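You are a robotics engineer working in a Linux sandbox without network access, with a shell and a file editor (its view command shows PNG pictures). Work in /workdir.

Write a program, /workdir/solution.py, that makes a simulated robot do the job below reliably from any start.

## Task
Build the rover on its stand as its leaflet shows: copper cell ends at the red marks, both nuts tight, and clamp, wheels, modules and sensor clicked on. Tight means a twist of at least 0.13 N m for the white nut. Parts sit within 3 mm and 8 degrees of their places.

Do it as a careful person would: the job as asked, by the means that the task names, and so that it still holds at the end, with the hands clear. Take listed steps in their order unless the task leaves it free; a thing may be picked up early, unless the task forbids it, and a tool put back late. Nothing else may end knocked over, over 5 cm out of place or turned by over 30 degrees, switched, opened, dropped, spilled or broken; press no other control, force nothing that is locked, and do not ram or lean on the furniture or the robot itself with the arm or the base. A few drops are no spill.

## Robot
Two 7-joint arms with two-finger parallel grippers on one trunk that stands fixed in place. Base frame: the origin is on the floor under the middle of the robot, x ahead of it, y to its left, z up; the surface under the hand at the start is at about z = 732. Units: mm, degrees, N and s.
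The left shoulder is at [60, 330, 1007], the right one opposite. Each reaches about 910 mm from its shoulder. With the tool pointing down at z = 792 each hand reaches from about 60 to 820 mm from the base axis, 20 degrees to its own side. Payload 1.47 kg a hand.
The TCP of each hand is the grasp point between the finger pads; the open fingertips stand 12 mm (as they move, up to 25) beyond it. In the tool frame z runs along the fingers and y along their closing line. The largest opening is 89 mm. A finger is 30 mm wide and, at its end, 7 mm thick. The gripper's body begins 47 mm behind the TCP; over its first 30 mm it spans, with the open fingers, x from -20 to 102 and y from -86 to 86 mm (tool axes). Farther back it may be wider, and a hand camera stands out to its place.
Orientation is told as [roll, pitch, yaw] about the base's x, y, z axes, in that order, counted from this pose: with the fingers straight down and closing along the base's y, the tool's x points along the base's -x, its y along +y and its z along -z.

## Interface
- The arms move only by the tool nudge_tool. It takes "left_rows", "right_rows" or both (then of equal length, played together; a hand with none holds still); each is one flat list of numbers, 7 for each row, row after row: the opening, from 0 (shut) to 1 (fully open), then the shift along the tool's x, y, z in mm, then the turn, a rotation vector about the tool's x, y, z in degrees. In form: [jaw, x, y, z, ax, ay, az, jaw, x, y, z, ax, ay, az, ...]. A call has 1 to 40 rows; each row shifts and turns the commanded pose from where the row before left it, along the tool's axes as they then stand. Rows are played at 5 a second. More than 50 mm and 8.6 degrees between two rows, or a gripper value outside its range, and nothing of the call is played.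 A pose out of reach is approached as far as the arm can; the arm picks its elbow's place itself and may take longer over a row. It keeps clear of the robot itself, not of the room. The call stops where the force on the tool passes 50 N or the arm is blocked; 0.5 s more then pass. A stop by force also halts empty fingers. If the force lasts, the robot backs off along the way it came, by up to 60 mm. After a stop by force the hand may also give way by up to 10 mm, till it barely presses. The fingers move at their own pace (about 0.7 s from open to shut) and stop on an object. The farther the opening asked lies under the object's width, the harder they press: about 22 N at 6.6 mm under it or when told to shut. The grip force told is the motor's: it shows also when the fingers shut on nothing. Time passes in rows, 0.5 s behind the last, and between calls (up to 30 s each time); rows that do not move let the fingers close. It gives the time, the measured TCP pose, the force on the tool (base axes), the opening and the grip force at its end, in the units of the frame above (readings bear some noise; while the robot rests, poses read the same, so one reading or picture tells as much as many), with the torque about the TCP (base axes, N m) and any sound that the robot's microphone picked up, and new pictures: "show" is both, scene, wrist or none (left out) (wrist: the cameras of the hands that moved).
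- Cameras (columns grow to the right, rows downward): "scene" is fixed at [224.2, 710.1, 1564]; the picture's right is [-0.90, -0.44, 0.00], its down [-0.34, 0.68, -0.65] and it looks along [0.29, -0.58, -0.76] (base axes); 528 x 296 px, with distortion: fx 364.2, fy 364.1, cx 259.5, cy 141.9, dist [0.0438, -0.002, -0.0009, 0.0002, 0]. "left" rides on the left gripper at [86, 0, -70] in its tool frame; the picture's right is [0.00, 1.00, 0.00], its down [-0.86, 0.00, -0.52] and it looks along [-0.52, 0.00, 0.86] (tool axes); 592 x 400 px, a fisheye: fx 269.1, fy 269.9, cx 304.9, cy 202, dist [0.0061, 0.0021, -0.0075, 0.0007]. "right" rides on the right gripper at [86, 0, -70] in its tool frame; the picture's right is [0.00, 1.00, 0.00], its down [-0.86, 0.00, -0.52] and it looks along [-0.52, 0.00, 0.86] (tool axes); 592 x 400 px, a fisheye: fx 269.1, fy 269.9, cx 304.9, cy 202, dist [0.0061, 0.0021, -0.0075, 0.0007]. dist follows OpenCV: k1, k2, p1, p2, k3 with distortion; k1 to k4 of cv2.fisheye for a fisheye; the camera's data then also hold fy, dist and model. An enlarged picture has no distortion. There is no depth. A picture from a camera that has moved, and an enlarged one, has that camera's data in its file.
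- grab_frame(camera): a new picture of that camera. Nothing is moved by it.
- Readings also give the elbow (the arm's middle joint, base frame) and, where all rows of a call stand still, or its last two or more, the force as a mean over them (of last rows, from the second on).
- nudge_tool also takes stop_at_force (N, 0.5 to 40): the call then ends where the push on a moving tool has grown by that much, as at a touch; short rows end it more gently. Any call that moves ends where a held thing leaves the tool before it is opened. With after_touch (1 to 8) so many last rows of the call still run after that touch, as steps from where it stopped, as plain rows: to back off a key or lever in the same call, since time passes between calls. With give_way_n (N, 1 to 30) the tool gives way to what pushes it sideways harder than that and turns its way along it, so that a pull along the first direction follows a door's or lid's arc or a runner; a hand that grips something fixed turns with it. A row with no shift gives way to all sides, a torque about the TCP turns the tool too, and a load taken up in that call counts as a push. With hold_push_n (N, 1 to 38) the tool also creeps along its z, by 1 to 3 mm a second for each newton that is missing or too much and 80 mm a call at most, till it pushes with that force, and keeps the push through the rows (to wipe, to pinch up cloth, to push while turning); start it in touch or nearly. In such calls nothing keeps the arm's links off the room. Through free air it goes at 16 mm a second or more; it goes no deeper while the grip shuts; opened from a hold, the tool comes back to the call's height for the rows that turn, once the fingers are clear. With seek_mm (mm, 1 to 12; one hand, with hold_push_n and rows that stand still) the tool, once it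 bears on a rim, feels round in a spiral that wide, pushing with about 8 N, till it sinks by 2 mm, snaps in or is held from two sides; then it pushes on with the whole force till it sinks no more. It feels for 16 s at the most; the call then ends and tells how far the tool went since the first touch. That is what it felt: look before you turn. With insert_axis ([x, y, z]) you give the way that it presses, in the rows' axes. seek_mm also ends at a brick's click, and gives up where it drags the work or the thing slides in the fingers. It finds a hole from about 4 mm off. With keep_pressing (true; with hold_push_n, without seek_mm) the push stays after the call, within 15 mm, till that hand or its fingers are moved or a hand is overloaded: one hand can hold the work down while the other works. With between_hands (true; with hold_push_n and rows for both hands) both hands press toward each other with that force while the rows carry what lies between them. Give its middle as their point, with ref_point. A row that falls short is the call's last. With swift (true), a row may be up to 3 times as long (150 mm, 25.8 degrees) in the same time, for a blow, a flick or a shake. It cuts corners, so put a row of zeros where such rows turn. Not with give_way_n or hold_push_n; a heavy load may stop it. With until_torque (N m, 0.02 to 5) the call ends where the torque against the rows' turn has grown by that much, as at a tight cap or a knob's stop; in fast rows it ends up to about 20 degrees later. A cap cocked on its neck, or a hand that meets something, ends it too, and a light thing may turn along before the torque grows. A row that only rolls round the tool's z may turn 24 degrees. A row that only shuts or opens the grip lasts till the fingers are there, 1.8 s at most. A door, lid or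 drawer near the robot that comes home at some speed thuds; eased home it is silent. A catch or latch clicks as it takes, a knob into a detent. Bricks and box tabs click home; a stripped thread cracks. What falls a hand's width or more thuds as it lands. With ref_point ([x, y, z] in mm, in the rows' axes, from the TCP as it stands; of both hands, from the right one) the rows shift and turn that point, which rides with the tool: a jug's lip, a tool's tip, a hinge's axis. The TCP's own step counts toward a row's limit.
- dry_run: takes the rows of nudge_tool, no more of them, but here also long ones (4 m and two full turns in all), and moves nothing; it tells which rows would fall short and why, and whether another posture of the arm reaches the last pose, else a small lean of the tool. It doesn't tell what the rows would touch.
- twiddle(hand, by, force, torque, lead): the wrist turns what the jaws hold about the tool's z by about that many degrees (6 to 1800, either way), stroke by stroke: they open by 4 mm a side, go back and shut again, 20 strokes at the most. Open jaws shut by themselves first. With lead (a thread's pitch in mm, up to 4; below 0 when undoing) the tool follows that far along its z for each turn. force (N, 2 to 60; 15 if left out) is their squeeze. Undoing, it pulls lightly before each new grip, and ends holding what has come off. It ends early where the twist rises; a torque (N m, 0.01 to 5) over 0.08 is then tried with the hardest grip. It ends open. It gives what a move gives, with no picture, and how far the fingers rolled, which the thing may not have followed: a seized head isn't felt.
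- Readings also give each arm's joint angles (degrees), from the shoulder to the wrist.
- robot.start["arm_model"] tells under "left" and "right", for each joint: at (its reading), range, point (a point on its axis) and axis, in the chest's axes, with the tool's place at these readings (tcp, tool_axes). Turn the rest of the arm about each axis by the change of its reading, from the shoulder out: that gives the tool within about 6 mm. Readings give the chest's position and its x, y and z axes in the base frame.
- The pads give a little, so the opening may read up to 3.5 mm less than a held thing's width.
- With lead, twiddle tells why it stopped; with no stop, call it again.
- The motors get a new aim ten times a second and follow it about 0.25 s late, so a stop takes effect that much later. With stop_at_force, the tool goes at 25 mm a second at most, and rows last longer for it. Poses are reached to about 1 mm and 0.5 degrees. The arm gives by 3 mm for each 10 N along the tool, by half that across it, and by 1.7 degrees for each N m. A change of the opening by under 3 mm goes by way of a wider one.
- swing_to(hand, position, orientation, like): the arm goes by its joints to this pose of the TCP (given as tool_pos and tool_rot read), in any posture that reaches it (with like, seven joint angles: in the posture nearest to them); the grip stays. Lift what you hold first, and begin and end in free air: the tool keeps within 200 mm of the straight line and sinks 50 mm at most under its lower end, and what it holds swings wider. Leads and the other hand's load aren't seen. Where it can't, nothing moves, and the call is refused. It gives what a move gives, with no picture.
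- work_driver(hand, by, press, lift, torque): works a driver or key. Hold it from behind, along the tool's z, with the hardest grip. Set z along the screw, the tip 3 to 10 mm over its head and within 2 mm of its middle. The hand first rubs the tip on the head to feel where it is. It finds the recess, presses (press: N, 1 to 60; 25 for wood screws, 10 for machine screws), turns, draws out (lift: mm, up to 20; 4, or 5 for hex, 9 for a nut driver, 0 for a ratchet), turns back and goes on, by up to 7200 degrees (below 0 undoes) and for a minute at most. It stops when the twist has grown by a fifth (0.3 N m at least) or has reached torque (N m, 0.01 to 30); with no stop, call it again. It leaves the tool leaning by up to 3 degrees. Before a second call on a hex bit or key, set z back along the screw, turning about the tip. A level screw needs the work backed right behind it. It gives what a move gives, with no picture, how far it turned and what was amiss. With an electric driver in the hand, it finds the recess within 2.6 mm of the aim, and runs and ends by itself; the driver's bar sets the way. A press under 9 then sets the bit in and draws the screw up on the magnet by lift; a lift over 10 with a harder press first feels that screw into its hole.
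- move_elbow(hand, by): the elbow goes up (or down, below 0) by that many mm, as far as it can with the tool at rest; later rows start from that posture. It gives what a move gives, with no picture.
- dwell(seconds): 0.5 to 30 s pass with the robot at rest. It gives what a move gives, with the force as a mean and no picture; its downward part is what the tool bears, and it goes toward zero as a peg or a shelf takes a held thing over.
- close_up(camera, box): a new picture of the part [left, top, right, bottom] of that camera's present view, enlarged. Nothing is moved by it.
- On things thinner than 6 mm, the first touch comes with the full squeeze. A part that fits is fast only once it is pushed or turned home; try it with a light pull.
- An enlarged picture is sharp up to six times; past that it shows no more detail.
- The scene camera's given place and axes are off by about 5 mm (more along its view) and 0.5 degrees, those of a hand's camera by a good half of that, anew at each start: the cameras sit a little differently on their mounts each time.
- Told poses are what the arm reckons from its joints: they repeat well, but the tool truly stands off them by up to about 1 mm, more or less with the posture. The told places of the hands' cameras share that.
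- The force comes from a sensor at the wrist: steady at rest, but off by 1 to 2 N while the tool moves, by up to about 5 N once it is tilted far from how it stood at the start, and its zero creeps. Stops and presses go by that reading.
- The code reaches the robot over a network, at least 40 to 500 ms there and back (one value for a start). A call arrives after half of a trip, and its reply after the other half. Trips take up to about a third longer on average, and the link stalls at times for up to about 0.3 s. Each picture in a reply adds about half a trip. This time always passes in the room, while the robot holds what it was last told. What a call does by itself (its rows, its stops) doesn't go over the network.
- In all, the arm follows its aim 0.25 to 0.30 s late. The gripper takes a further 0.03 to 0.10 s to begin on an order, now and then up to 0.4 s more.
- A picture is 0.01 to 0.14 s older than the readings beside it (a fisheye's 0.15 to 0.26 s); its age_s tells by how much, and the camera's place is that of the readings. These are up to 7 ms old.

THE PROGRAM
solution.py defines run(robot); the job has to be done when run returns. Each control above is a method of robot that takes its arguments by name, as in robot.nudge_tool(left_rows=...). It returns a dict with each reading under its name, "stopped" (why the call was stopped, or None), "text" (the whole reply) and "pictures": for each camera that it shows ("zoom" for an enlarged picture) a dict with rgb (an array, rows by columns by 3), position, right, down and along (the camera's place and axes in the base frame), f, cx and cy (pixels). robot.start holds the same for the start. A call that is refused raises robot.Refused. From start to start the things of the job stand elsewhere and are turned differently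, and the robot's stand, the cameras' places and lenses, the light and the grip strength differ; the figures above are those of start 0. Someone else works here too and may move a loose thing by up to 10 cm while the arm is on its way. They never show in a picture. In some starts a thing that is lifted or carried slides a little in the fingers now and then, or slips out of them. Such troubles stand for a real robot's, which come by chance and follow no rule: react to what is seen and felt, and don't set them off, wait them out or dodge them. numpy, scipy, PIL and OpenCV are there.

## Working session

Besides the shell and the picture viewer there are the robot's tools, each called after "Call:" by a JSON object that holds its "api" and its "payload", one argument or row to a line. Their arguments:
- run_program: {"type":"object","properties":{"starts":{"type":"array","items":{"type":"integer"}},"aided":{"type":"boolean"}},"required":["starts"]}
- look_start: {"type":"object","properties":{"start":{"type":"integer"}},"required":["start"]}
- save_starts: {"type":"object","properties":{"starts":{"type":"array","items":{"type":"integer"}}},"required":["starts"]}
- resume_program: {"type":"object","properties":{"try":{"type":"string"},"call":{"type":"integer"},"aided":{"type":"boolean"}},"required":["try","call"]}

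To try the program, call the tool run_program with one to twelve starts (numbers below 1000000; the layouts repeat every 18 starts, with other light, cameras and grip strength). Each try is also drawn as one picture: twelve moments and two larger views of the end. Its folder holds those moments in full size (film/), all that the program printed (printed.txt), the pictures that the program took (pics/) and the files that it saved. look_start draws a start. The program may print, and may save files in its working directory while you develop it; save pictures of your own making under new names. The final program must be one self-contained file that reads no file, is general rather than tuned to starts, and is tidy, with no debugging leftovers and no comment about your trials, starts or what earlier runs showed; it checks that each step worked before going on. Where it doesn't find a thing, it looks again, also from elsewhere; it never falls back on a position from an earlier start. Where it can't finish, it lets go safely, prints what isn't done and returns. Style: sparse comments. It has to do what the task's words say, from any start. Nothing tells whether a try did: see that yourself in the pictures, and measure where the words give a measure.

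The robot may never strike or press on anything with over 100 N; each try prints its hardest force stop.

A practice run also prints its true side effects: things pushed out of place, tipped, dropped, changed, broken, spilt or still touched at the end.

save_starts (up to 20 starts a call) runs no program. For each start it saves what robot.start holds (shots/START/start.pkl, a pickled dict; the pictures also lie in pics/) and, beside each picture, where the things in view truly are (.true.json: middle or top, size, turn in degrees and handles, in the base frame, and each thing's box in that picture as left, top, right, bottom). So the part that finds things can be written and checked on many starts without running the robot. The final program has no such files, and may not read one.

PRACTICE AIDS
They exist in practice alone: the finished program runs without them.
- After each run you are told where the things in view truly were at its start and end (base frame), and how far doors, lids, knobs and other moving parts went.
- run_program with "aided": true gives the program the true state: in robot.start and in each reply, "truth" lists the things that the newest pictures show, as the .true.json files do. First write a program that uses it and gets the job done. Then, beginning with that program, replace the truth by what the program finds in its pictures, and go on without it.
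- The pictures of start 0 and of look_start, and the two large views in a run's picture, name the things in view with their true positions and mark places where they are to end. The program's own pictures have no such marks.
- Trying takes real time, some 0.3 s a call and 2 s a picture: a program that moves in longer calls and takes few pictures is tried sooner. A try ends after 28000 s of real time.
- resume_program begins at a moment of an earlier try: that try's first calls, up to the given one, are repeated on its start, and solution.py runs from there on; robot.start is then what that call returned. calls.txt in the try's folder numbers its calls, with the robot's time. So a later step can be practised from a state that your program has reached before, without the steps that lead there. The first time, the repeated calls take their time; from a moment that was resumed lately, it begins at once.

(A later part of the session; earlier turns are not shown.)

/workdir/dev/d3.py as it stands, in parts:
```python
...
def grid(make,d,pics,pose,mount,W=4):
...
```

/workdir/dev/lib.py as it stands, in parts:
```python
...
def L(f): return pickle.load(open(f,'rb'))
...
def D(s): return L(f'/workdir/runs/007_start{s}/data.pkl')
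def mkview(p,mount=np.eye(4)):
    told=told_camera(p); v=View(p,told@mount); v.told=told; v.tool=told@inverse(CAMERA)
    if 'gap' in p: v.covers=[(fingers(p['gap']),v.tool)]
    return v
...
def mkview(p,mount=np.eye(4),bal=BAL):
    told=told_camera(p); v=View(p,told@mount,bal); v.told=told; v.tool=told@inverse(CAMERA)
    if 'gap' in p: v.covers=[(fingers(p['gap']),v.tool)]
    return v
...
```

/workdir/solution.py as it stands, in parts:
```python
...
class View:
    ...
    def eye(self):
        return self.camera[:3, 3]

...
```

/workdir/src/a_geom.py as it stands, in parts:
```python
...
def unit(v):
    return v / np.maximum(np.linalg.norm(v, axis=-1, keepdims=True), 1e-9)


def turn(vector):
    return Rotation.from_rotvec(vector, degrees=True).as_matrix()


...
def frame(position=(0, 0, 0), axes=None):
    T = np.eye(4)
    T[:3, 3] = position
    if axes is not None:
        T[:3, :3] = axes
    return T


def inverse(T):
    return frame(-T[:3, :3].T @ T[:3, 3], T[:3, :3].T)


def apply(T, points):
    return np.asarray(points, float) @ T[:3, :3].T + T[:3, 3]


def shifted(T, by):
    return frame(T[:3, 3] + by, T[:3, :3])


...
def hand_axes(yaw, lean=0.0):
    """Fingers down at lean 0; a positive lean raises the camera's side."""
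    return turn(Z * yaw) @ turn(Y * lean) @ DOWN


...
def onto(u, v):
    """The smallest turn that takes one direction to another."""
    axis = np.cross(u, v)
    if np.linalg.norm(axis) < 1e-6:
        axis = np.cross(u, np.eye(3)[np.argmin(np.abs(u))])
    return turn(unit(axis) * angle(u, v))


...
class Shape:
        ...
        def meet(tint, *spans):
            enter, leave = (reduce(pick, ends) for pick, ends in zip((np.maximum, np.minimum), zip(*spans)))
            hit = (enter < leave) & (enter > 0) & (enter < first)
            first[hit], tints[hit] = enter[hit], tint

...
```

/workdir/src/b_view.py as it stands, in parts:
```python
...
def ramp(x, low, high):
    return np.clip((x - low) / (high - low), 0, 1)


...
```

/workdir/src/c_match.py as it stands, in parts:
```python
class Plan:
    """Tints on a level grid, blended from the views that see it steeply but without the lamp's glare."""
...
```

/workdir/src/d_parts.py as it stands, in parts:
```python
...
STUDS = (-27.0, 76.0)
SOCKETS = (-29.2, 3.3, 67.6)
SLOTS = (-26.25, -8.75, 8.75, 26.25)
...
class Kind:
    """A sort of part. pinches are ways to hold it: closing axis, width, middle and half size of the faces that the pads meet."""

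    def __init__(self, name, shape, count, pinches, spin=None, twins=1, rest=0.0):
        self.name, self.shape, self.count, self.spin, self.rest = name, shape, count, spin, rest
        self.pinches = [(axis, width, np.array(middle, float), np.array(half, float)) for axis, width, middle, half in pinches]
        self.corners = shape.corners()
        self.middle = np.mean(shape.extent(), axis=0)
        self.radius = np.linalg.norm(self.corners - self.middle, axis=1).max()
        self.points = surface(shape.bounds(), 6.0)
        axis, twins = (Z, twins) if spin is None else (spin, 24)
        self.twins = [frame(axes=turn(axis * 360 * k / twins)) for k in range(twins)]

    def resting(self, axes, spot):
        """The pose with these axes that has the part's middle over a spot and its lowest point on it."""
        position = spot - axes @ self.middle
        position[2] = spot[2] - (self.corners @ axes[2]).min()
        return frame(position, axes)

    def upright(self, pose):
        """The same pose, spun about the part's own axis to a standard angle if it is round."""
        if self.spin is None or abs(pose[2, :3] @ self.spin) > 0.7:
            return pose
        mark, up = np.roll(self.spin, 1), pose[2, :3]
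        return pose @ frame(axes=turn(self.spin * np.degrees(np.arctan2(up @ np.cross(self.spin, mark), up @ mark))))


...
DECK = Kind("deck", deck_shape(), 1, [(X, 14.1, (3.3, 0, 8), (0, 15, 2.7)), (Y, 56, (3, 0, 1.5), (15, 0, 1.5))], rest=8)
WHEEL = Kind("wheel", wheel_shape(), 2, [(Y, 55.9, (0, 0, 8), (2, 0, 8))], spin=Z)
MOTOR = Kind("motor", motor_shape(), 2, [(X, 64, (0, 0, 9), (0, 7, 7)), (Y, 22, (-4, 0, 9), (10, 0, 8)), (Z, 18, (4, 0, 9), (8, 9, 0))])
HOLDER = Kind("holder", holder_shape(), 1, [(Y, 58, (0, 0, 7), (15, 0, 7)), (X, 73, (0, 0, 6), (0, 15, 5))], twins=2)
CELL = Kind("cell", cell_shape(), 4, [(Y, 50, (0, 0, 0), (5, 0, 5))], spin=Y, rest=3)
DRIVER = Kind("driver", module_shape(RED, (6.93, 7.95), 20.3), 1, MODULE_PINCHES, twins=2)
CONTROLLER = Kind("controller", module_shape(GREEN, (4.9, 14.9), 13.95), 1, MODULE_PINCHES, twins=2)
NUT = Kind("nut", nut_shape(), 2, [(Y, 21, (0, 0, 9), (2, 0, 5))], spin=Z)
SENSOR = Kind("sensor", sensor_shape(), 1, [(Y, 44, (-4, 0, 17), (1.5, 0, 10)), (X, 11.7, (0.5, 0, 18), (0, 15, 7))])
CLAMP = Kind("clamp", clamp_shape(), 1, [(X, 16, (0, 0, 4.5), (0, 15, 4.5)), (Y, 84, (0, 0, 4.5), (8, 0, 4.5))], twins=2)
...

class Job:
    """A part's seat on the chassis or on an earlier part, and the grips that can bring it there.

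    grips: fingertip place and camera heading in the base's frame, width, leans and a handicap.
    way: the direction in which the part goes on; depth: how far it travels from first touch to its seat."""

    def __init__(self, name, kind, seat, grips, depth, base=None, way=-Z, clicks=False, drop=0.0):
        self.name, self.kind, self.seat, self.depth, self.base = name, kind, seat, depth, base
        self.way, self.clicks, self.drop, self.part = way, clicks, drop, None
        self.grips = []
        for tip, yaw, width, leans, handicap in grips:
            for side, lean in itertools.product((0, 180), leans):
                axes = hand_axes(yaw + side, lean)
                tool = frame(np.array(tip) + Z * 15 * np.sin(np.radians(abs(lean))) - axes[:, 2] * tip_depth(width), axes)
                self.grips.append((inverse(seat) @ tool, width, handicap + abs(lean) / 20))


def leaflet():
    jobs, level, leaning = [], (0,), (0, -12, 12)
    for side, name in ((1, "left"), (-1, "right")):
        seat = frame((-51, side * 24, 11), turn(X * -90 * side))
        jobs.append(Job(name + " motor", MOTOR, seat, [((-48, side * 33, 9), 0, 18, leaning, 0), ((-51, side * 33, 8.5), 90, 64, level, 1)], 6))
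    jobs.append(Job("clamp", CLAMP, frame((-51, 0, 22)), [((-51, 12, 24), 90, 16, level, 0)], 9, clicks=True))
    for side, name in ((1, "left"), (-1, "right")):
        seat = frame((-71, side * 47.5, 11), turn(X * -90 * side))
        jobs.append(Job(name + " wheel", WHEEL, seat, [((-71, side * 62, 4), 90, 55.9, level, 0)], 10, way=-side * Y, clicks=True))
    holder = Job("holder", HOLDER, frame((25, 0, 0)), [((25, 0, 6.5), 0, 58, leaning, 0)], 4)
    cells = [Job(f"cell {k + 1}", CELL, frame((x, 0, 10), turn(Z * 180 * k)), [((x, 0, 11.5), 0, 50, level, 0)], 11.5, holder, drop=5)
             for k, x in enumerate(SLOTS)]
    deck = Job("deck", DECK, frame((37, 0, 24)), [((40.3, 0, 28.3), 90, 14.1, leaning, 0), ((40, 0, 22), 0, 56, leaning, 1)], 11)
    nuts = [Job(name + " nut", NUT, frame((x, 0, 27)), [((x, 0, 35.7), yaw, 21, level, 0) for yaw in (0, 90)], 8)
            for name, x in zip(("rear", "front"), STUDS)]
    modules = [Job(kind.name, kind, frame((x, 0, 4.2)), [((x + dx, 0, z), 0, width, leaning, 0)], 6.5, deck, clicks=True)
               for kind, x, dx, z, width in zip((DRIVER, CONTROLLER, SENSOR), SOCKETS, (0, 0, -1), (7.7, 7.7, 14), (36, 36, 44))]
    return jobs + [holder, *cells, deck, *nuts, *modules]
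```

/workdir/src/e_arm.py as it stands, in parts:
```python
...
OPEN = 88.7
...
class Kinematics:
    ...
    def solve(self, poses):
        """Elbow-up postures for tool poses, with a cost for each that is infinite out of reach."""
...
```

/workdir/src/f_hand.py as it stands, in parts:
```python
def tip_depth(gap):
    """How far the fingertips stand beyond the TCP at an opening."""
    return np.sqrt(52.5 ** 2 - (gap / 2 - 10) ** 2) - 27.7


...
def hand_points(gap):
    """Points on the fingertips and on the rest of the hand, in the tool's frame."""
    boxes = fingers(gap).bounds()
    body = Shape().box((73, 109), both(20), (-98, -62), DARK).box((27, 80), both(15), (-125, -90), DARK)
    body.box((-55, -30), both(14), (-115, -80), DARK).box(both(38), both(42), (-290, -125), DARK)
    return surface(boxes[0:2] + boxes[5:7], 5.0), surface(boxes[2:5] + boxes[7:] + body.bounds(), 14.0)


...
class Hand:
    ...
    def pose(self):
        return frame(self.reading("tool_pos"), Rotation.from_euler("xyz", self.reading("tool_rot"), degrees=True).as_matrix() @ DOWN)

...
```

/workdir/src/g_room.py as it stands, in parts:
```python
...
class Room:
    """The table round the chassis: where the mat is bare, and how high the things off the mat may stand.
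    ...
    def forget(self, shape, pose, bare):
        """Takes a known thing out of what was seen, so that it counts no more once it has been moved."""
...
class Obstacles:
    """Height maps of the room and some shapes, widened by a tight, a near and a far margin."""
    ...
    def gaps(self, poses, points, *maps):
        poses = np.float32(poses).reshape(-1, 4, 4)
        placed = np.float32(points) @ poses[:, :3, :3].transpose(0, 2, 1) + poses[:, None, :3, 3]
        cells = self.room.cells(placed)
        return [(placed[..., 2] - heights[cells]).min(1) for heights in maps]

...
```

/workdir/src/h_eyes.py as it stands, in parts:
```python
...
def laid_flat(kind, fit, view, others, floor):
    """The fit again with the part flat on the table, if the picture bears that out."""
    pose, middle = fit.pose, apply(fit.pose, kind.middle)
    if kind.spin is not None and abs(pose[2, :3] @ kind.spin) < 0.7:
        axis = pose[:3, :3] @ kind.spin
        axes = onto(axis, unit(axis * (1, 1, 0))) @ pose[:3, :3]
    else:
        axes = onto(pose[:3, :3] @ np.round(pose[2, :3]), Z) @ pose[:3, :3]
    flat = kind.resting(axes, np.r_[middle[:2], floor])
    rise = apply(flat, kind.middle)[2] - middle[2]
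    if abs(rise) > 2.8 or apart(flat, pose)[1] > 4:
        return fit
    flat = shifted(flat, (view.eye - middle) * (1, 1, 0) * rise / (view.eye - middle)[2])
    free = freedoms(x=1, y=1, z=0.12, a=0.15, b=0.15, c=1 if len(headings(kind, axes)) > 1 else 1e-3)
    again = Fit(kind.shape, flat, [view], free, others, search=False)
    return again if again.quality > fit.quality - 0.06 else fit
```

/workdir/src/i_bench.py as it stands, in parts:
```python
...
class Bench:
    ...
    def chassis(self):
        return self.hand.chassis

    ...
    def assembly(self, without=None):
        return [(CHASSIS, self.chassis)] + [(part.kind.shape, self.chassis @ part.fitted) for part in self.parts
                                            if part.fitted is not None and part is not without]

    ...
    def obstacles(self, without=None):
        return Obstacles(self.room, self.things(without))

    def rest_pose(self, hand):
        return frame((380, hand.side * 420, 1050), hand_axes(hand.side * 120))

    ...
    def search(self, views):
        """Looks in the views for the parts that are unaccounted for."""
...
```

```bash
cd /workdir; python3 - <<'EOF'
import re
p='src/d_parts.py'; s=open(p).read()
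s=s.replace('[(Y, 55.9, (0, 0, 8), (2, 0, 8))], spin=Z)','[(X, 55.9, (0, 0, 8), (0, 2, 8))], spin=Z)')
old=s[s.index('class Job:'):]
new='''class Job:
    """A part's seat on the chassis or on an earlier part, and the grips that can bring it there.

    grips: fingertip place and camera heading in the base's frame, width, leans and a handicap.
    way: the direction in which the part goes on; depth: how far it travels from first touch to its seat;
    drop: how far above its seat it is let go."""

    def __init__(self, name, kind, seat, grips, depth, base=None, way=-Z, clicks=False, drop=0.0):
        self.name, self.kind, self.seat, self.depth, self.base = name, kind, seat, depth, base
        self.way, self.clicks, self.drop, self.part = way, clicks, drop, None
        self.grips = []
        for tip, yaw, width, leans, handicap in grips:
            for side, lean, roll in itertools.product((0, 180), leans, (0, -15, 15, -30, 30) if kind is WHEEL else (0,)):
                axes = hand_axes(yaw + side, lean)
                tool = frame(np.array(tip) + Z * 15 * np.sin(np.radians(abs(lean))) - axes[:, 2] * tip_depth(width), axes)
                self.grips.append((frame(axes=turn(Z * roll)) @ inverse(seat) @ tool, width, handicap + abs(lean) / 20 + abs(roll) / 30))


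def leaflet():
    jobs, level, leaning = [], (0,), (0, -12, 12)
    for side, name in ((1, "left"), (-1, "right")):
        seat = frame((-51, side * 24, 11), turn(X * -90 * side))
        jobs.append(Job(name + " motor", MOTOR, seat, [((-48, side * 33, 9), 0, 18, leaning, 0), ((-51, side * 33, 8.5), 90, 64, level, 1)], 6))
    jobs.append(Job("clamp", CLAMP, frame((-51, 0, 22)), [((-51, 12, 24), 90, 16, level, 0)], 9, clicks=True))
    for side, name in ((1, "left"), (-1, "right")):
        seat = frame((-71, side * 47.5, 11), turn(X * -90 * side))
        jobs.append(Job(name + " wheel", WHEEL, seat, [((-71, side * 62, 4), 0, 55.9, level, 0)], 10, way=-side * Y, clicks=True))
    holder = Job("holder", HOLDER, frame((25, 0, 0)), [((25, 0, 6.5), 0, 58, leaning, 0)], 4)
    cells = [Job(f"cell {k + 1}", CELL, frame((x, 0, 10), turn(Z * 180 * k)), [((x, 0, 11.5), 0, 50, level, 0)], 11.5, holder, drop=5)
             for k, x in enumerate(SLOTS)]
    deck = Job("deck", DECK, frame((37, 0, 24)), [((40.3, 0, 28.3), 90, 14.1, leaning, 0), ((40, 0, 22), 0, 56, leaning, 1)], 11)
    nuts = [Job(name + " nut", NUT, frame((x, 0, 27)), [((x, 0, 35.7), yaw, 21, level, 0) for yaw in (0, 90)], 8)
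            for name, x in zip(("rear", "front"), STUDS)]
    modules = [Job(kind.name, kind, frame((x, 0, 4.2)), [((x + dx, 0, z), 0, width, leaning, 0)], 6.5, deck, clicks=True)
               for kind, x, dx, z, width in zip((DRIVER, CONTROLLER, SENSOR), SOCKETS, (0, 0, -1), (7.7, 7.7, 14), (36, 36, 44))]
    return jobs + [holder, *cells, deck, *nuts, *modules]
'''
new=new.replace('[((-71, side * 62, 4), 0, 55.9','[((-71, side * 62, 4), 90, 55.9')
open(p,'w').write(s.replace(old,new))
EOF
python3 - <<'EOF'
import json,glob
for s in range(18):
    d={}
    for c in ('scene','left','right'):
        for t in json.load(open(f'/workdir/shots/{s}/pics/000_{c}.true.json'))['things']:
            d[(t['name'],tuple(t['centre']))]=t
    print(s,'; '.join('%s %d,%d'%(k[0].split()[-1][:4],*k[1][:2]) for k in d if k[0] in('gear motor','rover wheel','deck board','motor clamp','range sensor') or 'chas' in k[0] or 'stand' in k[0]))
print(set(k[0] for k in d))
EOF
```

```text
0 moto 579,280; moto 543,374; boar 622,89; clam 400,241; whee 332,334; whee 448,317; sens 613,-54
1 moto 676,108; moto 707,184; boar 741,-100; clam 482,78; whee 462,212; whee 586,131; sens 779,-288
2 moto 634,120; moto 529,121; boar 682,-81; clam 471,20; whee 414,127; whee 567,236; sens 633,-283
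3 moto 551,219; moto 582,131; boar 640,-17; clam 410,143; whee 344,246; whee 463,216; sens 548,-198
4 moto 610,262; moto 583,182; boar 623,53; clam 343,178; whee 401,275; whee 525,272; sens 464,-90
5 moto 633,92; moto 688,175; boar 721,-45; clam 509,108; whee 483,188; whee 580,230; sens 723,-223
6 moto 612,124; moto 457,191; boar 645,-11; clam 388,144; whee 368,214; whee 586,220; sens 514,-227
7 moto 392,75; moto 638,160; boar 678,-12; clam 439,147; whee 413,227; whee 522,209; sens 593,-218
8 moto 724,160; moto 704,211; boar 742,44; clam 644,102; whee 473,176; whee 570,193; sens 708,-199
9 moto 520,243; moto 597,298; boar 616,164; clam 368,200; whee 377,297; whee 458,275; sens 551,-154
10 moto 612,160; moto 664,208; boar 681,25; clam 400,177; whee 433,252; whee 533,197; sens 552,-182
11 moto 666,364; moto 743,246; boar 731,91; clam 570,240; whee 445,318; whee 553,336; sens 736,-131
12 moto 534,215; moto 599,259; boar 614,34; clam 418,192; whee 341,269; whee 435,272; sens 421,-220
13 moto 600,177; moto 621,92; boar 596,-47; clam 430,73; whee 353,196; whee 516,200; sens 653,-256
14 moto 468,20; moto 659,214; boar 741,-148; clam 533,15; whee 480,147; whee 569,159; sens 579,-181
15 moto 779,176; moto 705,260; boar 775,-12; clam 459,198; whee 520,284; whee 562,198; sens 724,-143
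16 moto 406,114; moto 684,370; boar 609,82; clam 348,195; whee 311,352; whee 457,318; sens 638,-66
17 moto 600,69; moto 574,148; boar 616,-150; clam 455,109; whee 398,190; whee 500,178; sens 487,-213
{'deck board', 'gear motor', 'range sensor', 'dry cell', 'controller module', 'motor clamp', 'white nut', 'driver module', 'battery holder', 'rover wheel'}
```

```bash
cd /workdir; cat > src/j_plan.py <<'EOF'


# ---------------------------------------------------------------- choosing grips

class Grasp:
    """A way to take a part: pose is the part's pose as the grip needs it, grip the tool's pose on the part.

    With a goal, the part is only laid down there again."""

    def __init__(self, cost, hand, pose, grip, width, opening, goal=None):
        self.cost, self.hand, self.pose, self.grip = cost, hand, pose, grip
        self.width, self.opening, self.goal = width, opening, goal


def cheapest(grasps):
    return min((grasp for grasp in grasps if grasp and np.isfinite(grasp.cost)), key=lambda grasp: grasp.cost, default=None)


def reach_cost(hand, tools):
    tools = np.array(tools)
    raised = tools.copy()
    raised[:, 2, 3] += 55
    cost = hand.arm.solve(np.concatenate([tools, raised]))[1]
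    return cost.reshape(2, -1).max(0) + np.maximum(-hand.side * tools[:, 1, 3] - 60, 0) / 150


def room_to_open(obstacles, tools, width):
    """The cost of each tool pose and the opening for it: wide where there is room."""
    openings = np.minimum([width + 13, width + 7], OPEN)
    costs = np.array([obstacles.cost(tools, opening) + 0.4 * k for k, opening in enumerate(openings)])
    shut = obstacles.cost(tools, width)
    return costs.min(0) + np.where(np.isfinite(shut), 0, np.inf), openings[costs.argmin(0)]


def pinch_grip(kind, pinch, axes, ups):
    """The tool pose with these axes that gets most pad on the part and keeps the tips off the table below each of ups."""
    _, width, middle, half = pinch
    face = np.array(list(itertools.product(*(np.linspace(-h, h, 7 if h else 1) for h in half)))) @ axes
    slide, depth = (grid.ravel() for grid in np.meshgrid(np.arange(-14, 15.0), np.arange(-8, 11, 0.5)))
    covered = ramp(15 - np.abs(face[:, 0] - slide[:, None]), 1, 4) * ramp(depth[:, None] - face[:, 2], 0.5, 3)
    score = covered.mean(1) - 0.006 * np.abs(slide) - 0.003 * np.abs(depth - 4)
    tips = middle + slide[:, None] * axes[:, 0] + depth[:, None] * axes[:, 2]
    for up in ups:
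        score[tips @ up - 15 * abs(axes[:, 0] @ up) < (kind.corners @ up).min() + 2.2] = -1
    return frame(tips[score.argmax()] - axes[:, 2] * tip_depth(width), axes), score.max()


class Planner:
    """Works out how to take one part, as if the ignored one were not there."""

    def __init__(self, bench, part, ignored=None):
        self.bench, self.part, self.kind, room = bench, part, part.kind, bench.room
        loose = [(other.kind.shape, other.pose) for other in bench.loose() if other not in (part, ignored)]
        self.beside, self.around = Obstacles(room, loose), Obstacles(room, loose + bench.assembly(part))
        space = ndimage.distance_transform_edt(room.bare & (self.around.tight < room.floor + 1)) * room.STEP - self.kind.radius
        self.spots = room.points[::10, ::10][space[::10, ::10] > 4]
        self.cramped = ramp(space[room.cells(self.spots)], 35, 4) + np.maximum(self.spots[:, 0] - 600, 0) / 150

    def switching(self, hand):
        return 0.0 if hand is self.bench.hand else 0.8

    def fitting(self, job, pose, hands):
        """The best grasp that takes the part from a pose straight to its seat."""
        options = [(pose @ twin, *grip) for twin in self.kind.twins for grip in job.grips]
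        options = [option for option in options if (option[0] @ option[1])[2, 2] < -0.85]
        seat, back = self.bench.seat_of(job), -self.bench.chassis[:3, :3] @ job.way * (job.depth + 5)
        if not options or self.beside.gaps([seat, shifted(seat, back)], self.kind.points, self.beside.tight)[0].min() < 1:
            return None
        picks, puts = np.array([(start @ grip, seat @ grip) for start, grip, _, _ in options]).transpose(1, 0, 2, 3)
        cost = np.array([handicap for *_, handicap in options]) + np.degrees(np.arccos(np.minimum(-picks[:, 2, 2], 1))) / 20
        widths, openings = np.array([width for _, _, width, _ in options]), np.zeros(len(options))
        for width in set(widths):
            at = widths == width
            cramped, openings[at] = room_to_open(self.around, picks[at], width)
            cost[at] += cramped + np.maximum(self.beside.cost(puts[at], width + 6), self.beside.cost([shifted(put, back) for put in puts[at]], width))
        order = [k for k in np.argsort(cost)[:40] if np.isfinite(cost[k])]
        found = []
        for hand in hands if order else ():
            total = cost[order] + reach_cost(hand, [*picks[order], *puts[order]]).reshape(2, -1).sum(0) + self.switching(hand)
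            k = order[total.argmin()]
            found.append(Grasp(total.min(), hand, *options[k][:3], openings[k]))
        return cheapest(found)

    def turning(self, pose, up, hands):
        """Grasps that can set the part down with its direction up pointing upward, best first."""
        kind, options = self.kind, []
        for pinch, sign in itertools.product(kind.pinches, (1, -1)):
            closing, groups = sign * pinch[0], {}
            for start in (pose @ twin for twin in kind.twins):
                if max(abs(start[2, :3] @ closing), abs(up @ closing)) < 0.25:
                    groups.setdefault(tuple(np.round(start[2, :3] * 2)), []).append(start)
            if kind.spin is not None and groups:
                level = min(abs(start[2, :3] @ closing) - start[2, :3] @ up for group in groups.values() for start in group)
                groups = {0: [start for group in groups.values() for start in group if abs(start[2, :3] @ closing) - start[2, :3] @ up < level + 0.05]}
            for group, lean in itertools.product(groups.values(), (-35, -30, -25, -15, 0, 15, 30, 45, 55, 60, 65)):
                now = group[0][2, :3]
                down = -unit(now - closing * (now @ closing))
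                axes = turn(closing * lean) @ np.column_stack([np.cross(closing, down), closing, down])
                end_lean = np.degrees(np.arctan2(axes[:, 0] @ up, -axes[:, 2] @ up))
                if -36 < end_lean < 66:
                    grip, hold = pinch_grip(kind, pinch, axes, (now, up))
                    cost, openings = room_to_open(self.around, np.array(group) @ grip, pinch[1])
                    cost += (abs(lean) + abs(end_lean)) / 40 + 2 * (1 - hold) + sum(0.3 * (abs(a - 15) > 47) for a in (lean, end_lean))
                    options += [(c, start, grip, pinch[1], o) for c, start, o in zip(cost, group, openings) if hold > 0.12 and np.isfinite(c)]
        found = []
        for hand in hands if options else ():
            reach = reach_cost(hand, [start @ grip for _, start, grip, _, _ in options]) + self.switching(hand)
            found += [Grasp(option[0] + extra, hand, *option[1:]) for option, extra in zip(options, reach) if np.isfinite(extra)]
        best = {(grasp.hand, id(grasp.grip)): grasp for grasp in sorted(found, key=lambda grasp: -grasp.cost)}
        return sorted(best.values(), key=lambda grasp: grasp.cost)

    def moving(self, pose, up, hands, onward, tries):
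        """A grasp and a free place to lay the part down. onward(pose) tells what going on from there would cost."""
        grasps, ranked = self.turning(pose, up, hands)[:4], []
        if not grasps or not len(self.spots):
            return None
        cramped = self.cramped + np.linalg.norm(self.spots[:, :2] - pose[:2, 3], axis=1) / 500
        keep = []
        for k in np.argsort(cramped):
            if len(keep) < 30 and all(np.linalg.norm(self.spots[k] - self.spots[other]) > 25 for other in keep):
                keep.append(k)
        goals = np.array([self.kind.resting(turn(Z * yaw) @ onto(up, Z), self.spots[k]) for k in keep for yaw in range(0, 360, 30)])
        for grasp in grasps:
            puts = goals @ grasp.grip
            cost = np.repeat(cramped[keep], 12) + self.around.cost(puts, min(grasp.width + 10, OPEN))
            order = [k for k in np.argsort(cost)[:150] if np.isfinite(cost[k])]
            if order:
                cost = grasp.cost + cost[order] + reach_cost(grasp.hand, puts[order])
                ranked += [(cost[k], grasp, goals[order[k]]) for k in np.argsort(cost)[:tries] if np.isfinite(cost[k])]
        best = None
        for count, (cost, grasp, goal) in enumerate(sorted(ranked, key=lambda option: option[0])[:2 * tries]):
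            if best and count >= tries / 3:
                break
            best = cheapest([best, Grasp(cost + onward(self.kind.upright(goal)), grasp.hand, grasp.pose, grasp.grip, grasp.width, grasp.opening, goal)])
        return best

    def route(self, job, pose, hands, stops=2):
        """The first grasp on the way to the seat, with the part laid down so many times at most."""
        def onward(later):
            def cost(goal):
                grasp = self.route(job, goal, self.bench.hands, later)
                return np.inf if grasp is None else 1 + grasp.cost
            return cost

        best, wanted, now = self.fitting(job, pose, hands), job.seat[2, :3], unit(np.round(pose[2, :3]))
        if stops > 0 and (best is None or best.cost > 5):
            best = cheapest([best, self.moving(pose, wanted, hands, onward(0), 12 if stops > 1 else 2)])
        if stops > 1 and best is None:
            for up in [now] + [up for up in (*np.eye(3), *-np.eye(3)) if abs(up @ now) + abs(up @ wanted) < 0.1]:
                best = best or self.moving(pose, up, hands, onward(1), 6)
        return best
EOF
python3 - <<'EOF'
p='/workdir/src/i_bench.py'; s=open(p).read()
s=s.replace('''    def rest_pose(self''','''    def seat_of(self, job):
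        return self.chassis @ (job.seat if job.base is None else job.base.part.fitted @ job.seat)

    def rest_pose(self''')
open(p,'w').write(s)
p='/workdir/src/d_parts.py'; s=open(p).read()
s=s.replace('[(Y, 50, (0, 0, 0), (5, 0, 5))], spin=Y','[(Y, 50, (0, 0, 0), (5, 0, 5)), (X, 14.2, (0, 0, 0), (0, 15, 2))], spin=Y')
open(p,'w').write(s)
EOF
cat > dev/t11.py <<'EOF'
exec(open('/workdir/dev/lib.py').read())
M=L('dev/mounts.pkl'); B=L('dev/balances.pkl')
class Rb: pass
def offline(s,cls):
    d=D(s); r=Rb(); r.start=L(f'shots/{s}/start.pkl'); b=cls(r)
    for h in b.hands: h.mount,h.chassis=M[s,h.name]; h.balance=B[s,h.name]
    b.hand=b.hands[0]; vs=[mkview(d[f'survey_{h}{k}'],M[s,h][0],B[s,h]) for h in ('left','right') for k in range(4)]
    b.room=Room(Plan(vs,b.chassis[:3,3]-Z*26,(400,520),2.)); b.search(vs)
    for p in b.parts: b.room.forget(p.kind.shape,p.pose,p.kind.rest==0)
    return b,r
if __name__=='__main__':
  for s in map(int,sys.argv[1:]):
    b,r=offline(s,Bench)
    print('start',s,b.chassis[:3,3],len(b.parts)); t0=time.time(); out=[]
    for job in leaflet():
        part=min(b.loose(job.kind),key=lambda p:np.linalg.norm(p.middle-b.chassis[:3,3]))
        for k in range(4):
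            g=Planner(b,part).route(job,part.pose,b.hands)
            if g is None: out.append(job.name+' NONE'); break
            b.hand=g.hand; lean=lambda T:np.degrees(np.arctan2(T[2,0],-T[2,2]))
            if g.goal is None: out.append('%s %s%.1f'%(job.name[:7],g.hand.name[0],g.cost)); break
            out.append('[%s %.1f %.0f>%.0f by %.0f]'%(g.hand.name[0],g.cost,lean(g.pose@g.grip),lean(g.goal@g.grip),np.linalg.norm(g.goal[:2,3]-g.pose[:2,3]))); part.pose=part.kind.upright(g.goal)
        part.fitted=inverse(b.chassis)@b.seat_of(job); job.part=part
    print('  ','; '.join(out),'%.1fs'%(time.time()-t0))
EOF
python3 dev/t11.py 1 3 4 5 7 8 13 14 15 17
```

```text
start 1 [600.22 -51.33 756.95] 16
   [l 10.2 0>0 by 20]; [l 7.8 -25>65 by 172]; left mo l0.0; [l 6.3 65>-25 by 44]; right m l0.0; clamp l0.0; [l 4.3 -30>60 by 17]; left wh l0.0; right wheel NONE; holder l1.3; cell 1 l0.1; cell 2 l0.4; cell 3 r0.8; cell 4 r0.1; deck r1.2; rear nu r0.0; front n r0.2; driver r1.2; control r0.0; sensor r2.7 10.0s
start 3 [500.64  -0.83 757.35] 16
   [l 6.8 -25>65 by 113]; left mo l0.0; [l 6.0 -25>65 by 68]; right m l0.0; clamp l0.0; [l 4.4 -30>60 by 114]; left wh l0.0; right wheel NONE; [l 3.7 -15>-15 by 118]; holder l0.2; cell 1 l0.0; cell 2 l0.1; cell 3 l0.0; cell 4 l0.6; deck l0.0; rear nu r0.8; front n r0.0; [r 4.4 -25>-25 by 68]; driver r0.0; control r0.0; sensor r0.3 10.3s
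start 4 [501.87  50.53 758.89] 16
   [l 9.7 0>0 by 126]; [l 7.6 -25>65 by 16]; left mo l0.0; [l 7.7 0>0 by 55]; [l 6.1 -25>65 by 17]; right m l0.0; clamp l0.8; [l 4.4 -30>60 by 64]; left wh l0.0; right wheel NONE; [l 6.0 -25>-25 by 127]; holder l0.4; cell 1 l0.0; cell 2 l0.0; cell 3 l0.0; cell 4 r0.9; deck r0.0; rear nu r0.1; front n r0.0; driver r0.6; control r0.0; sensor r0.0 10.2s
start 5 [600.37 -48.19 757.26] 16
   [l 11.3 0>0 by 21]; [l 8.1 -25>65 by 54]; left mo l0.0; [l 8.2 0>0 by 66]; [l 6.3 -25>65 by 45]; right m l0.0; clamp l0.0; [l 4.6 -30>60 by 127]; left wh l0.0; [l 4.3 60>-30 by 64]; right w l0.0; holder l2.7; cell 1 l0.0; cell 2 l0.4; cell 3 r0.8; cell 4 r0.0; deck r1.2; rear nu r1.5; front n r0.3; driver r0.0; control r0.0; sensor r0.0 4.2s
start 7 [551.27   0.3  758.53] 16
   [l 7.3 -25>65 by 266]; left mo l0.0; [l 7.6 -25>65 by 37]; right m l0.0; clamp l0.0; left wheel NONE; right wheel NONE; [l 3.5 -15>-15 by 109]; holder l0.0; cell 1 l1.4; cell 2 l0.1; cell 3 l0.2; cell 4 r1.3; deck r0.8; rear nu r0.0; front n r0.0; driver r0.2; control r0.0; sensor NONE 16.7s
start 8 [600.31 -48.68 757.65] 16
   [l 7.8 -25>65 by 165]; left mo l0.0; [l 6.5 65>-25 by 193]; right m l0.0; clamp l0.0; [l 4.3 -30>60 by 32]; left wh l0.0; [l 4.4 -30>60 by 87]; right w l0.0; holder l0.1; cell 1 l1.8; cell 2 l0.7; cell 3 l0.5; cell 4 r0.8; deck l2.6; rear nu r0.8; front n r0.0; driver r3.7; control r0.0; sensor r0.0 3.2s
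start 13 [500.49 -49.69 757.93] 16
   [l 8.4 -25>65 by 67]; left mo l0.0; [l 6.8 -25>65 by 108]; right m l0.0; clamp l0.0; left wheel NONE; [l 4.6 -30>60 by 207]; right w l0.0; holder l0.9; cell 1 l0.1; cell 2 l0.7; cell 3 l0.8; cell 4 r1.4; deck r0.0; rear nu r1.6; front n r1.5; driver r0.0; control r0.0; sensor r0.0 9.1s
start 14 [602.09 -49.33 759.09] 16
   [l 7.1 65>-25 by 27]; left mo l0.0; [l 7.8 65>-25 by 248]; right m l0.0; clamp NONE; [l 4.3 -30>60 by 22]; left wh l0.0; [l 4.4 -30>60 by 59]; right w l0.0; holder l0.4; cell 1 l0.1; cell 2 l0.4; cell 3 r0.8; cell 4 r0.0; deck r1.2; rear nu r0.0; front n r0.0; driver r0.8; control r1.0; [r 9.8 -30>60 by 134]; [r 4.6 60>-30 by 74]; sensor r0.0 4.5s
start 15 [651.41  49.97 757.47] 16
   [l 10.7 15>15 by 192]; [l 7.2 -25>65 by 17]; left mo l0.0; [l 6.6 -25>65 by 96]; right m l0.0; clamp l0.0; [l 4.7 -30>60 by 26]; left wh l0.4; right wheel NONE; holder l0.0; cell 1 l0.0; cell 2 l0.0; cell 3 l0.1; cell 4 r0.8; [l 7.2 30>30 by 330]; deck l0.0; rear nu l0.3; front n r0.8; driver r1.2; control r1.4; sensor NONE 9.9s
start 17 [500.03 -49.73 758.01] 16
   [r 9.1 -25>65 by 59]; left mo l0.8; [l 5.7 -25>65 by 20]; right m l0.0; clamp l0.1; [l 4.4 -30>60 by 78]; left wh l0.0; [l 4.5 -30>60 by 161]; right w l0.0; holder l1.6; cell 1 l1.1; cell 2 l3.0; cell 3 l1.0; cell 4 l1.0; deck r0.8; rear nu r0.0; front n r1.4; [r 2.3 0>0 by 55]; driver r0.3; control r0.0; sensor r0.0 3.8s
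```

```bash
cd /workdir; cat > dev/t12.py <<'EOF'
__name__='x'; exec(open('/workdir/dev/t11.py').read())
b,r=offline(17,Bench)
for part in b.loose(MOTOR):
  for up in (Y,-Y):
    P=Planner(b,part)
    for g in P.turning(part.pose,up,b.hands[:1]):
        T=g.pose@g.grip; print(part.middle,up,'%.1f'%g.cost,np.degrees(np.arctan2(T[2,0],-T[2,2])).round(),T[2,3]-732,apply(g.grip,[0,0,tip_depth(64)]))
for lean in (-35,-30,-25,55,60,65):
  for s in (1,-1):
    closing=s*X; down=-Z; axes=turn(closing*lean)@np.column_stack([np.cross(closing,down),closing,down])
    for up in (Y,-Y):
        el=np.degrees(np.arctan2(axes[:,0]@up,-axes[:,2]@up))
        if -36<el<66:
            g,h=pinch_grip(MOTOR,MOTOR.pinches[0],axes,(Z,up)); tips,body=hand_points(77); Q=apply(g,body)
            print(lean,el.round(),round(h,2),'body low',Q[:,2].min().round(1),(Q@up).min().round(1)+11,apply(g,[0,0,tip_depth(64)]))
EOF
python3 dev/t12.py
```

```text
[576.03 148.27 748.56] [0. 1. 0.] 4.2 -25.0 26.811253063351728 [0.   5.38 8.7 ]
[576.03 148.27 748.56] [-0. -1. -0.] 4.2 -25.0 26.811253063351728 [ 0.   -5.38  8.7 ]
[602.03  68.27 748.56] [0. 1. 0.] 4.2 -25.0 26.811253063351728 [0.   5.38 8.7 ]
-35 55.0 0.07 body low 16.2 27.5 [ 0.    4.22 11.54]
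-35 55.0 0.07 body low 16.2 27.5 [ 0.   -4.22 11.54]
-30 60.0 0.1 body low 26.5 18.6 [ 0.    5.21 10.03]
-30 60.0 0.1 body low 26.5 18.6 [ 0.   -5.21 10.03]
-25 65.0 0.19 body low 36.9 8.8 [0.   5.38 8.7 ]
-25 65.0 0.19 body low 36.9 8.8 [ 0.   -5.38  8.7 ]
55 -35.0 0.08 body low 26.9 16.6 [ 0.   -0.98 14.57]
55 -35.0 0.08 body low 26.9 16.6 [ 0.    0.98 14.57]
60 -30.0 0.12 body low 18.0 27.1 [ 0.   0.4 15.7]
60 -30.0 0.12 body low 18.0 27.1 [ 0.  -0.4 15.7]
65 -25.0 0.18 body low 8.4 37.6 [ 0.    1.6  15.98]
65 -25.0 0.18 body low 8.4 37.6 [ 0.   -1.6  15.98]
```

```bash
cd /workdir; python3 - <<'EOF'
p='/workdir/src/d_parts.py'; s=open(p).read()
s=s.replace('''    """A sort of part. pinches are ways to hold it: closing axis, width, middle and half size of the faces that the pads meet."""

    def __init__(self, name, shape, count, pinches, spin=None, twins=1, rest=0.0):
        self.name, self.shape, self.count, self.spin, self.rest = name, shape, count, spin, rest
''','''    """A sort of part. pinches are ways to hold it: closing axis, width, middle and half size of the faces that the pads meet.

    rest: how high above the table it may lie; tips: the last angle of a quarter turn that it makes by its own weight."""

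    def __init__(self, name, shape, count, pinches, spin=None, twins=1, rest=0.0, tips=0.0):
        self.name, self.shape, self.count, self.spin, self.rest, self.tips = name, shape, count, spin, rest, tips
''')
s=s.replace('''    def upright(self, pose):''','''    def level(self, axes):
        """The nearest axes with which the part lies still on a table."""
        if self.spin is not None and abs(axes[2] @ self.spin) < 0.7:
            return onto(axes @ self.spin, unit(axes @ self.spin * (1, 1, 0))) @ axes
        k = np.abs(axes[2]).argmax()
        return onto(axes[:, k] * np.sign(axes[2, k]), Z) @ axes

    def settled(self, pose, floor):
        return self.upright(self.resting(self.level(pose[:3, :3]), np.r_[apply(pose, self.middle)[:2], floor]))

    def upright(self, pose):''')
s=s.replace("(Z, 18, (4, 0, 9), (8, 9, 0))])","(Z, 18, (4, 0, 9), (8, 9, 0))], tips=15)")
open(p,'w').write(s)
p='/workdir/src/h_eyes.py'; s=open(p).read()
a=s.index("    if kind.spin is not None and abs(pose[2, :3] @ kind.spin) < 0.7:\n        axis = pose[:3, :3] @ kind.spin\n        axes")
b=s.index("    flat = kind.resting(axes")
s=s[:a]+"    axes = kind.level(pose[:3, :3])\n"+s[b:]
open(p,'w').write(s)
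p='/workdir/src/j_plan.py'; s=open(p).read()
s=s.replace('''        grasps, ranked = self.turning(pose, up, hands)[:4], []
''','''        now = unit(np.round(pose[2, :3]))
        up = unit(up + now * np.tan(np.radians(self.kind.tips)))
        grasps, ranked = self.turning(pose, up, hands)[:4], []
''')
s=s.replace("onward(self.kind.upright(goal))","onward(self.kind.settled(goal, self.bench.room.floor))")
s=s.replace("(-35, -30, -25, -15, 0, 15, 30, 45, 55, 60, 65)","(-35, -30, -25, -20, -10, 0, 15, 30, 45, 50, 55, 60, 65)")
s=s.replace("job.way * (job.depth + 5)","job.way * (job.depth + 3)")
open(p,'w').write(s)
EOF
sed -i 's/part.pose=part.kind.upright(g.goal)/part.pose=part.kind.settled(g.goal,b.room.floor)/' dev/t11.py
python3 dev/t11.py 1 4 5 17 | sed 's/clamp.*//'
```

```text
start 1 [600.22 -51.33 756.95] 16
   [l 6.1 45>-30 by 36]; left mo l0.0; [l 4.8 60>-15 by 24]; right m l0.0; 
start 4 [501.87  50.53 758.89] 16
   [l 6.5 45>-30 by 124]; left mo l0.0; [l 5.1 -10>65 by 16]; right m l0.0; 
start 5 [600.37 -48.19 757.26] 16
   [l 6.8 -10>65 by 8]; left mo l0.0; [l 6.3 -10>65 by 12]; right m l0.0; 
start 17 [500.03 -49.73 758.01] 16
   [l 5.8 -10>65 by 94]; left mo l0.0; [l 4.2 -20>55 by 30]; right m l0.0; 
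```

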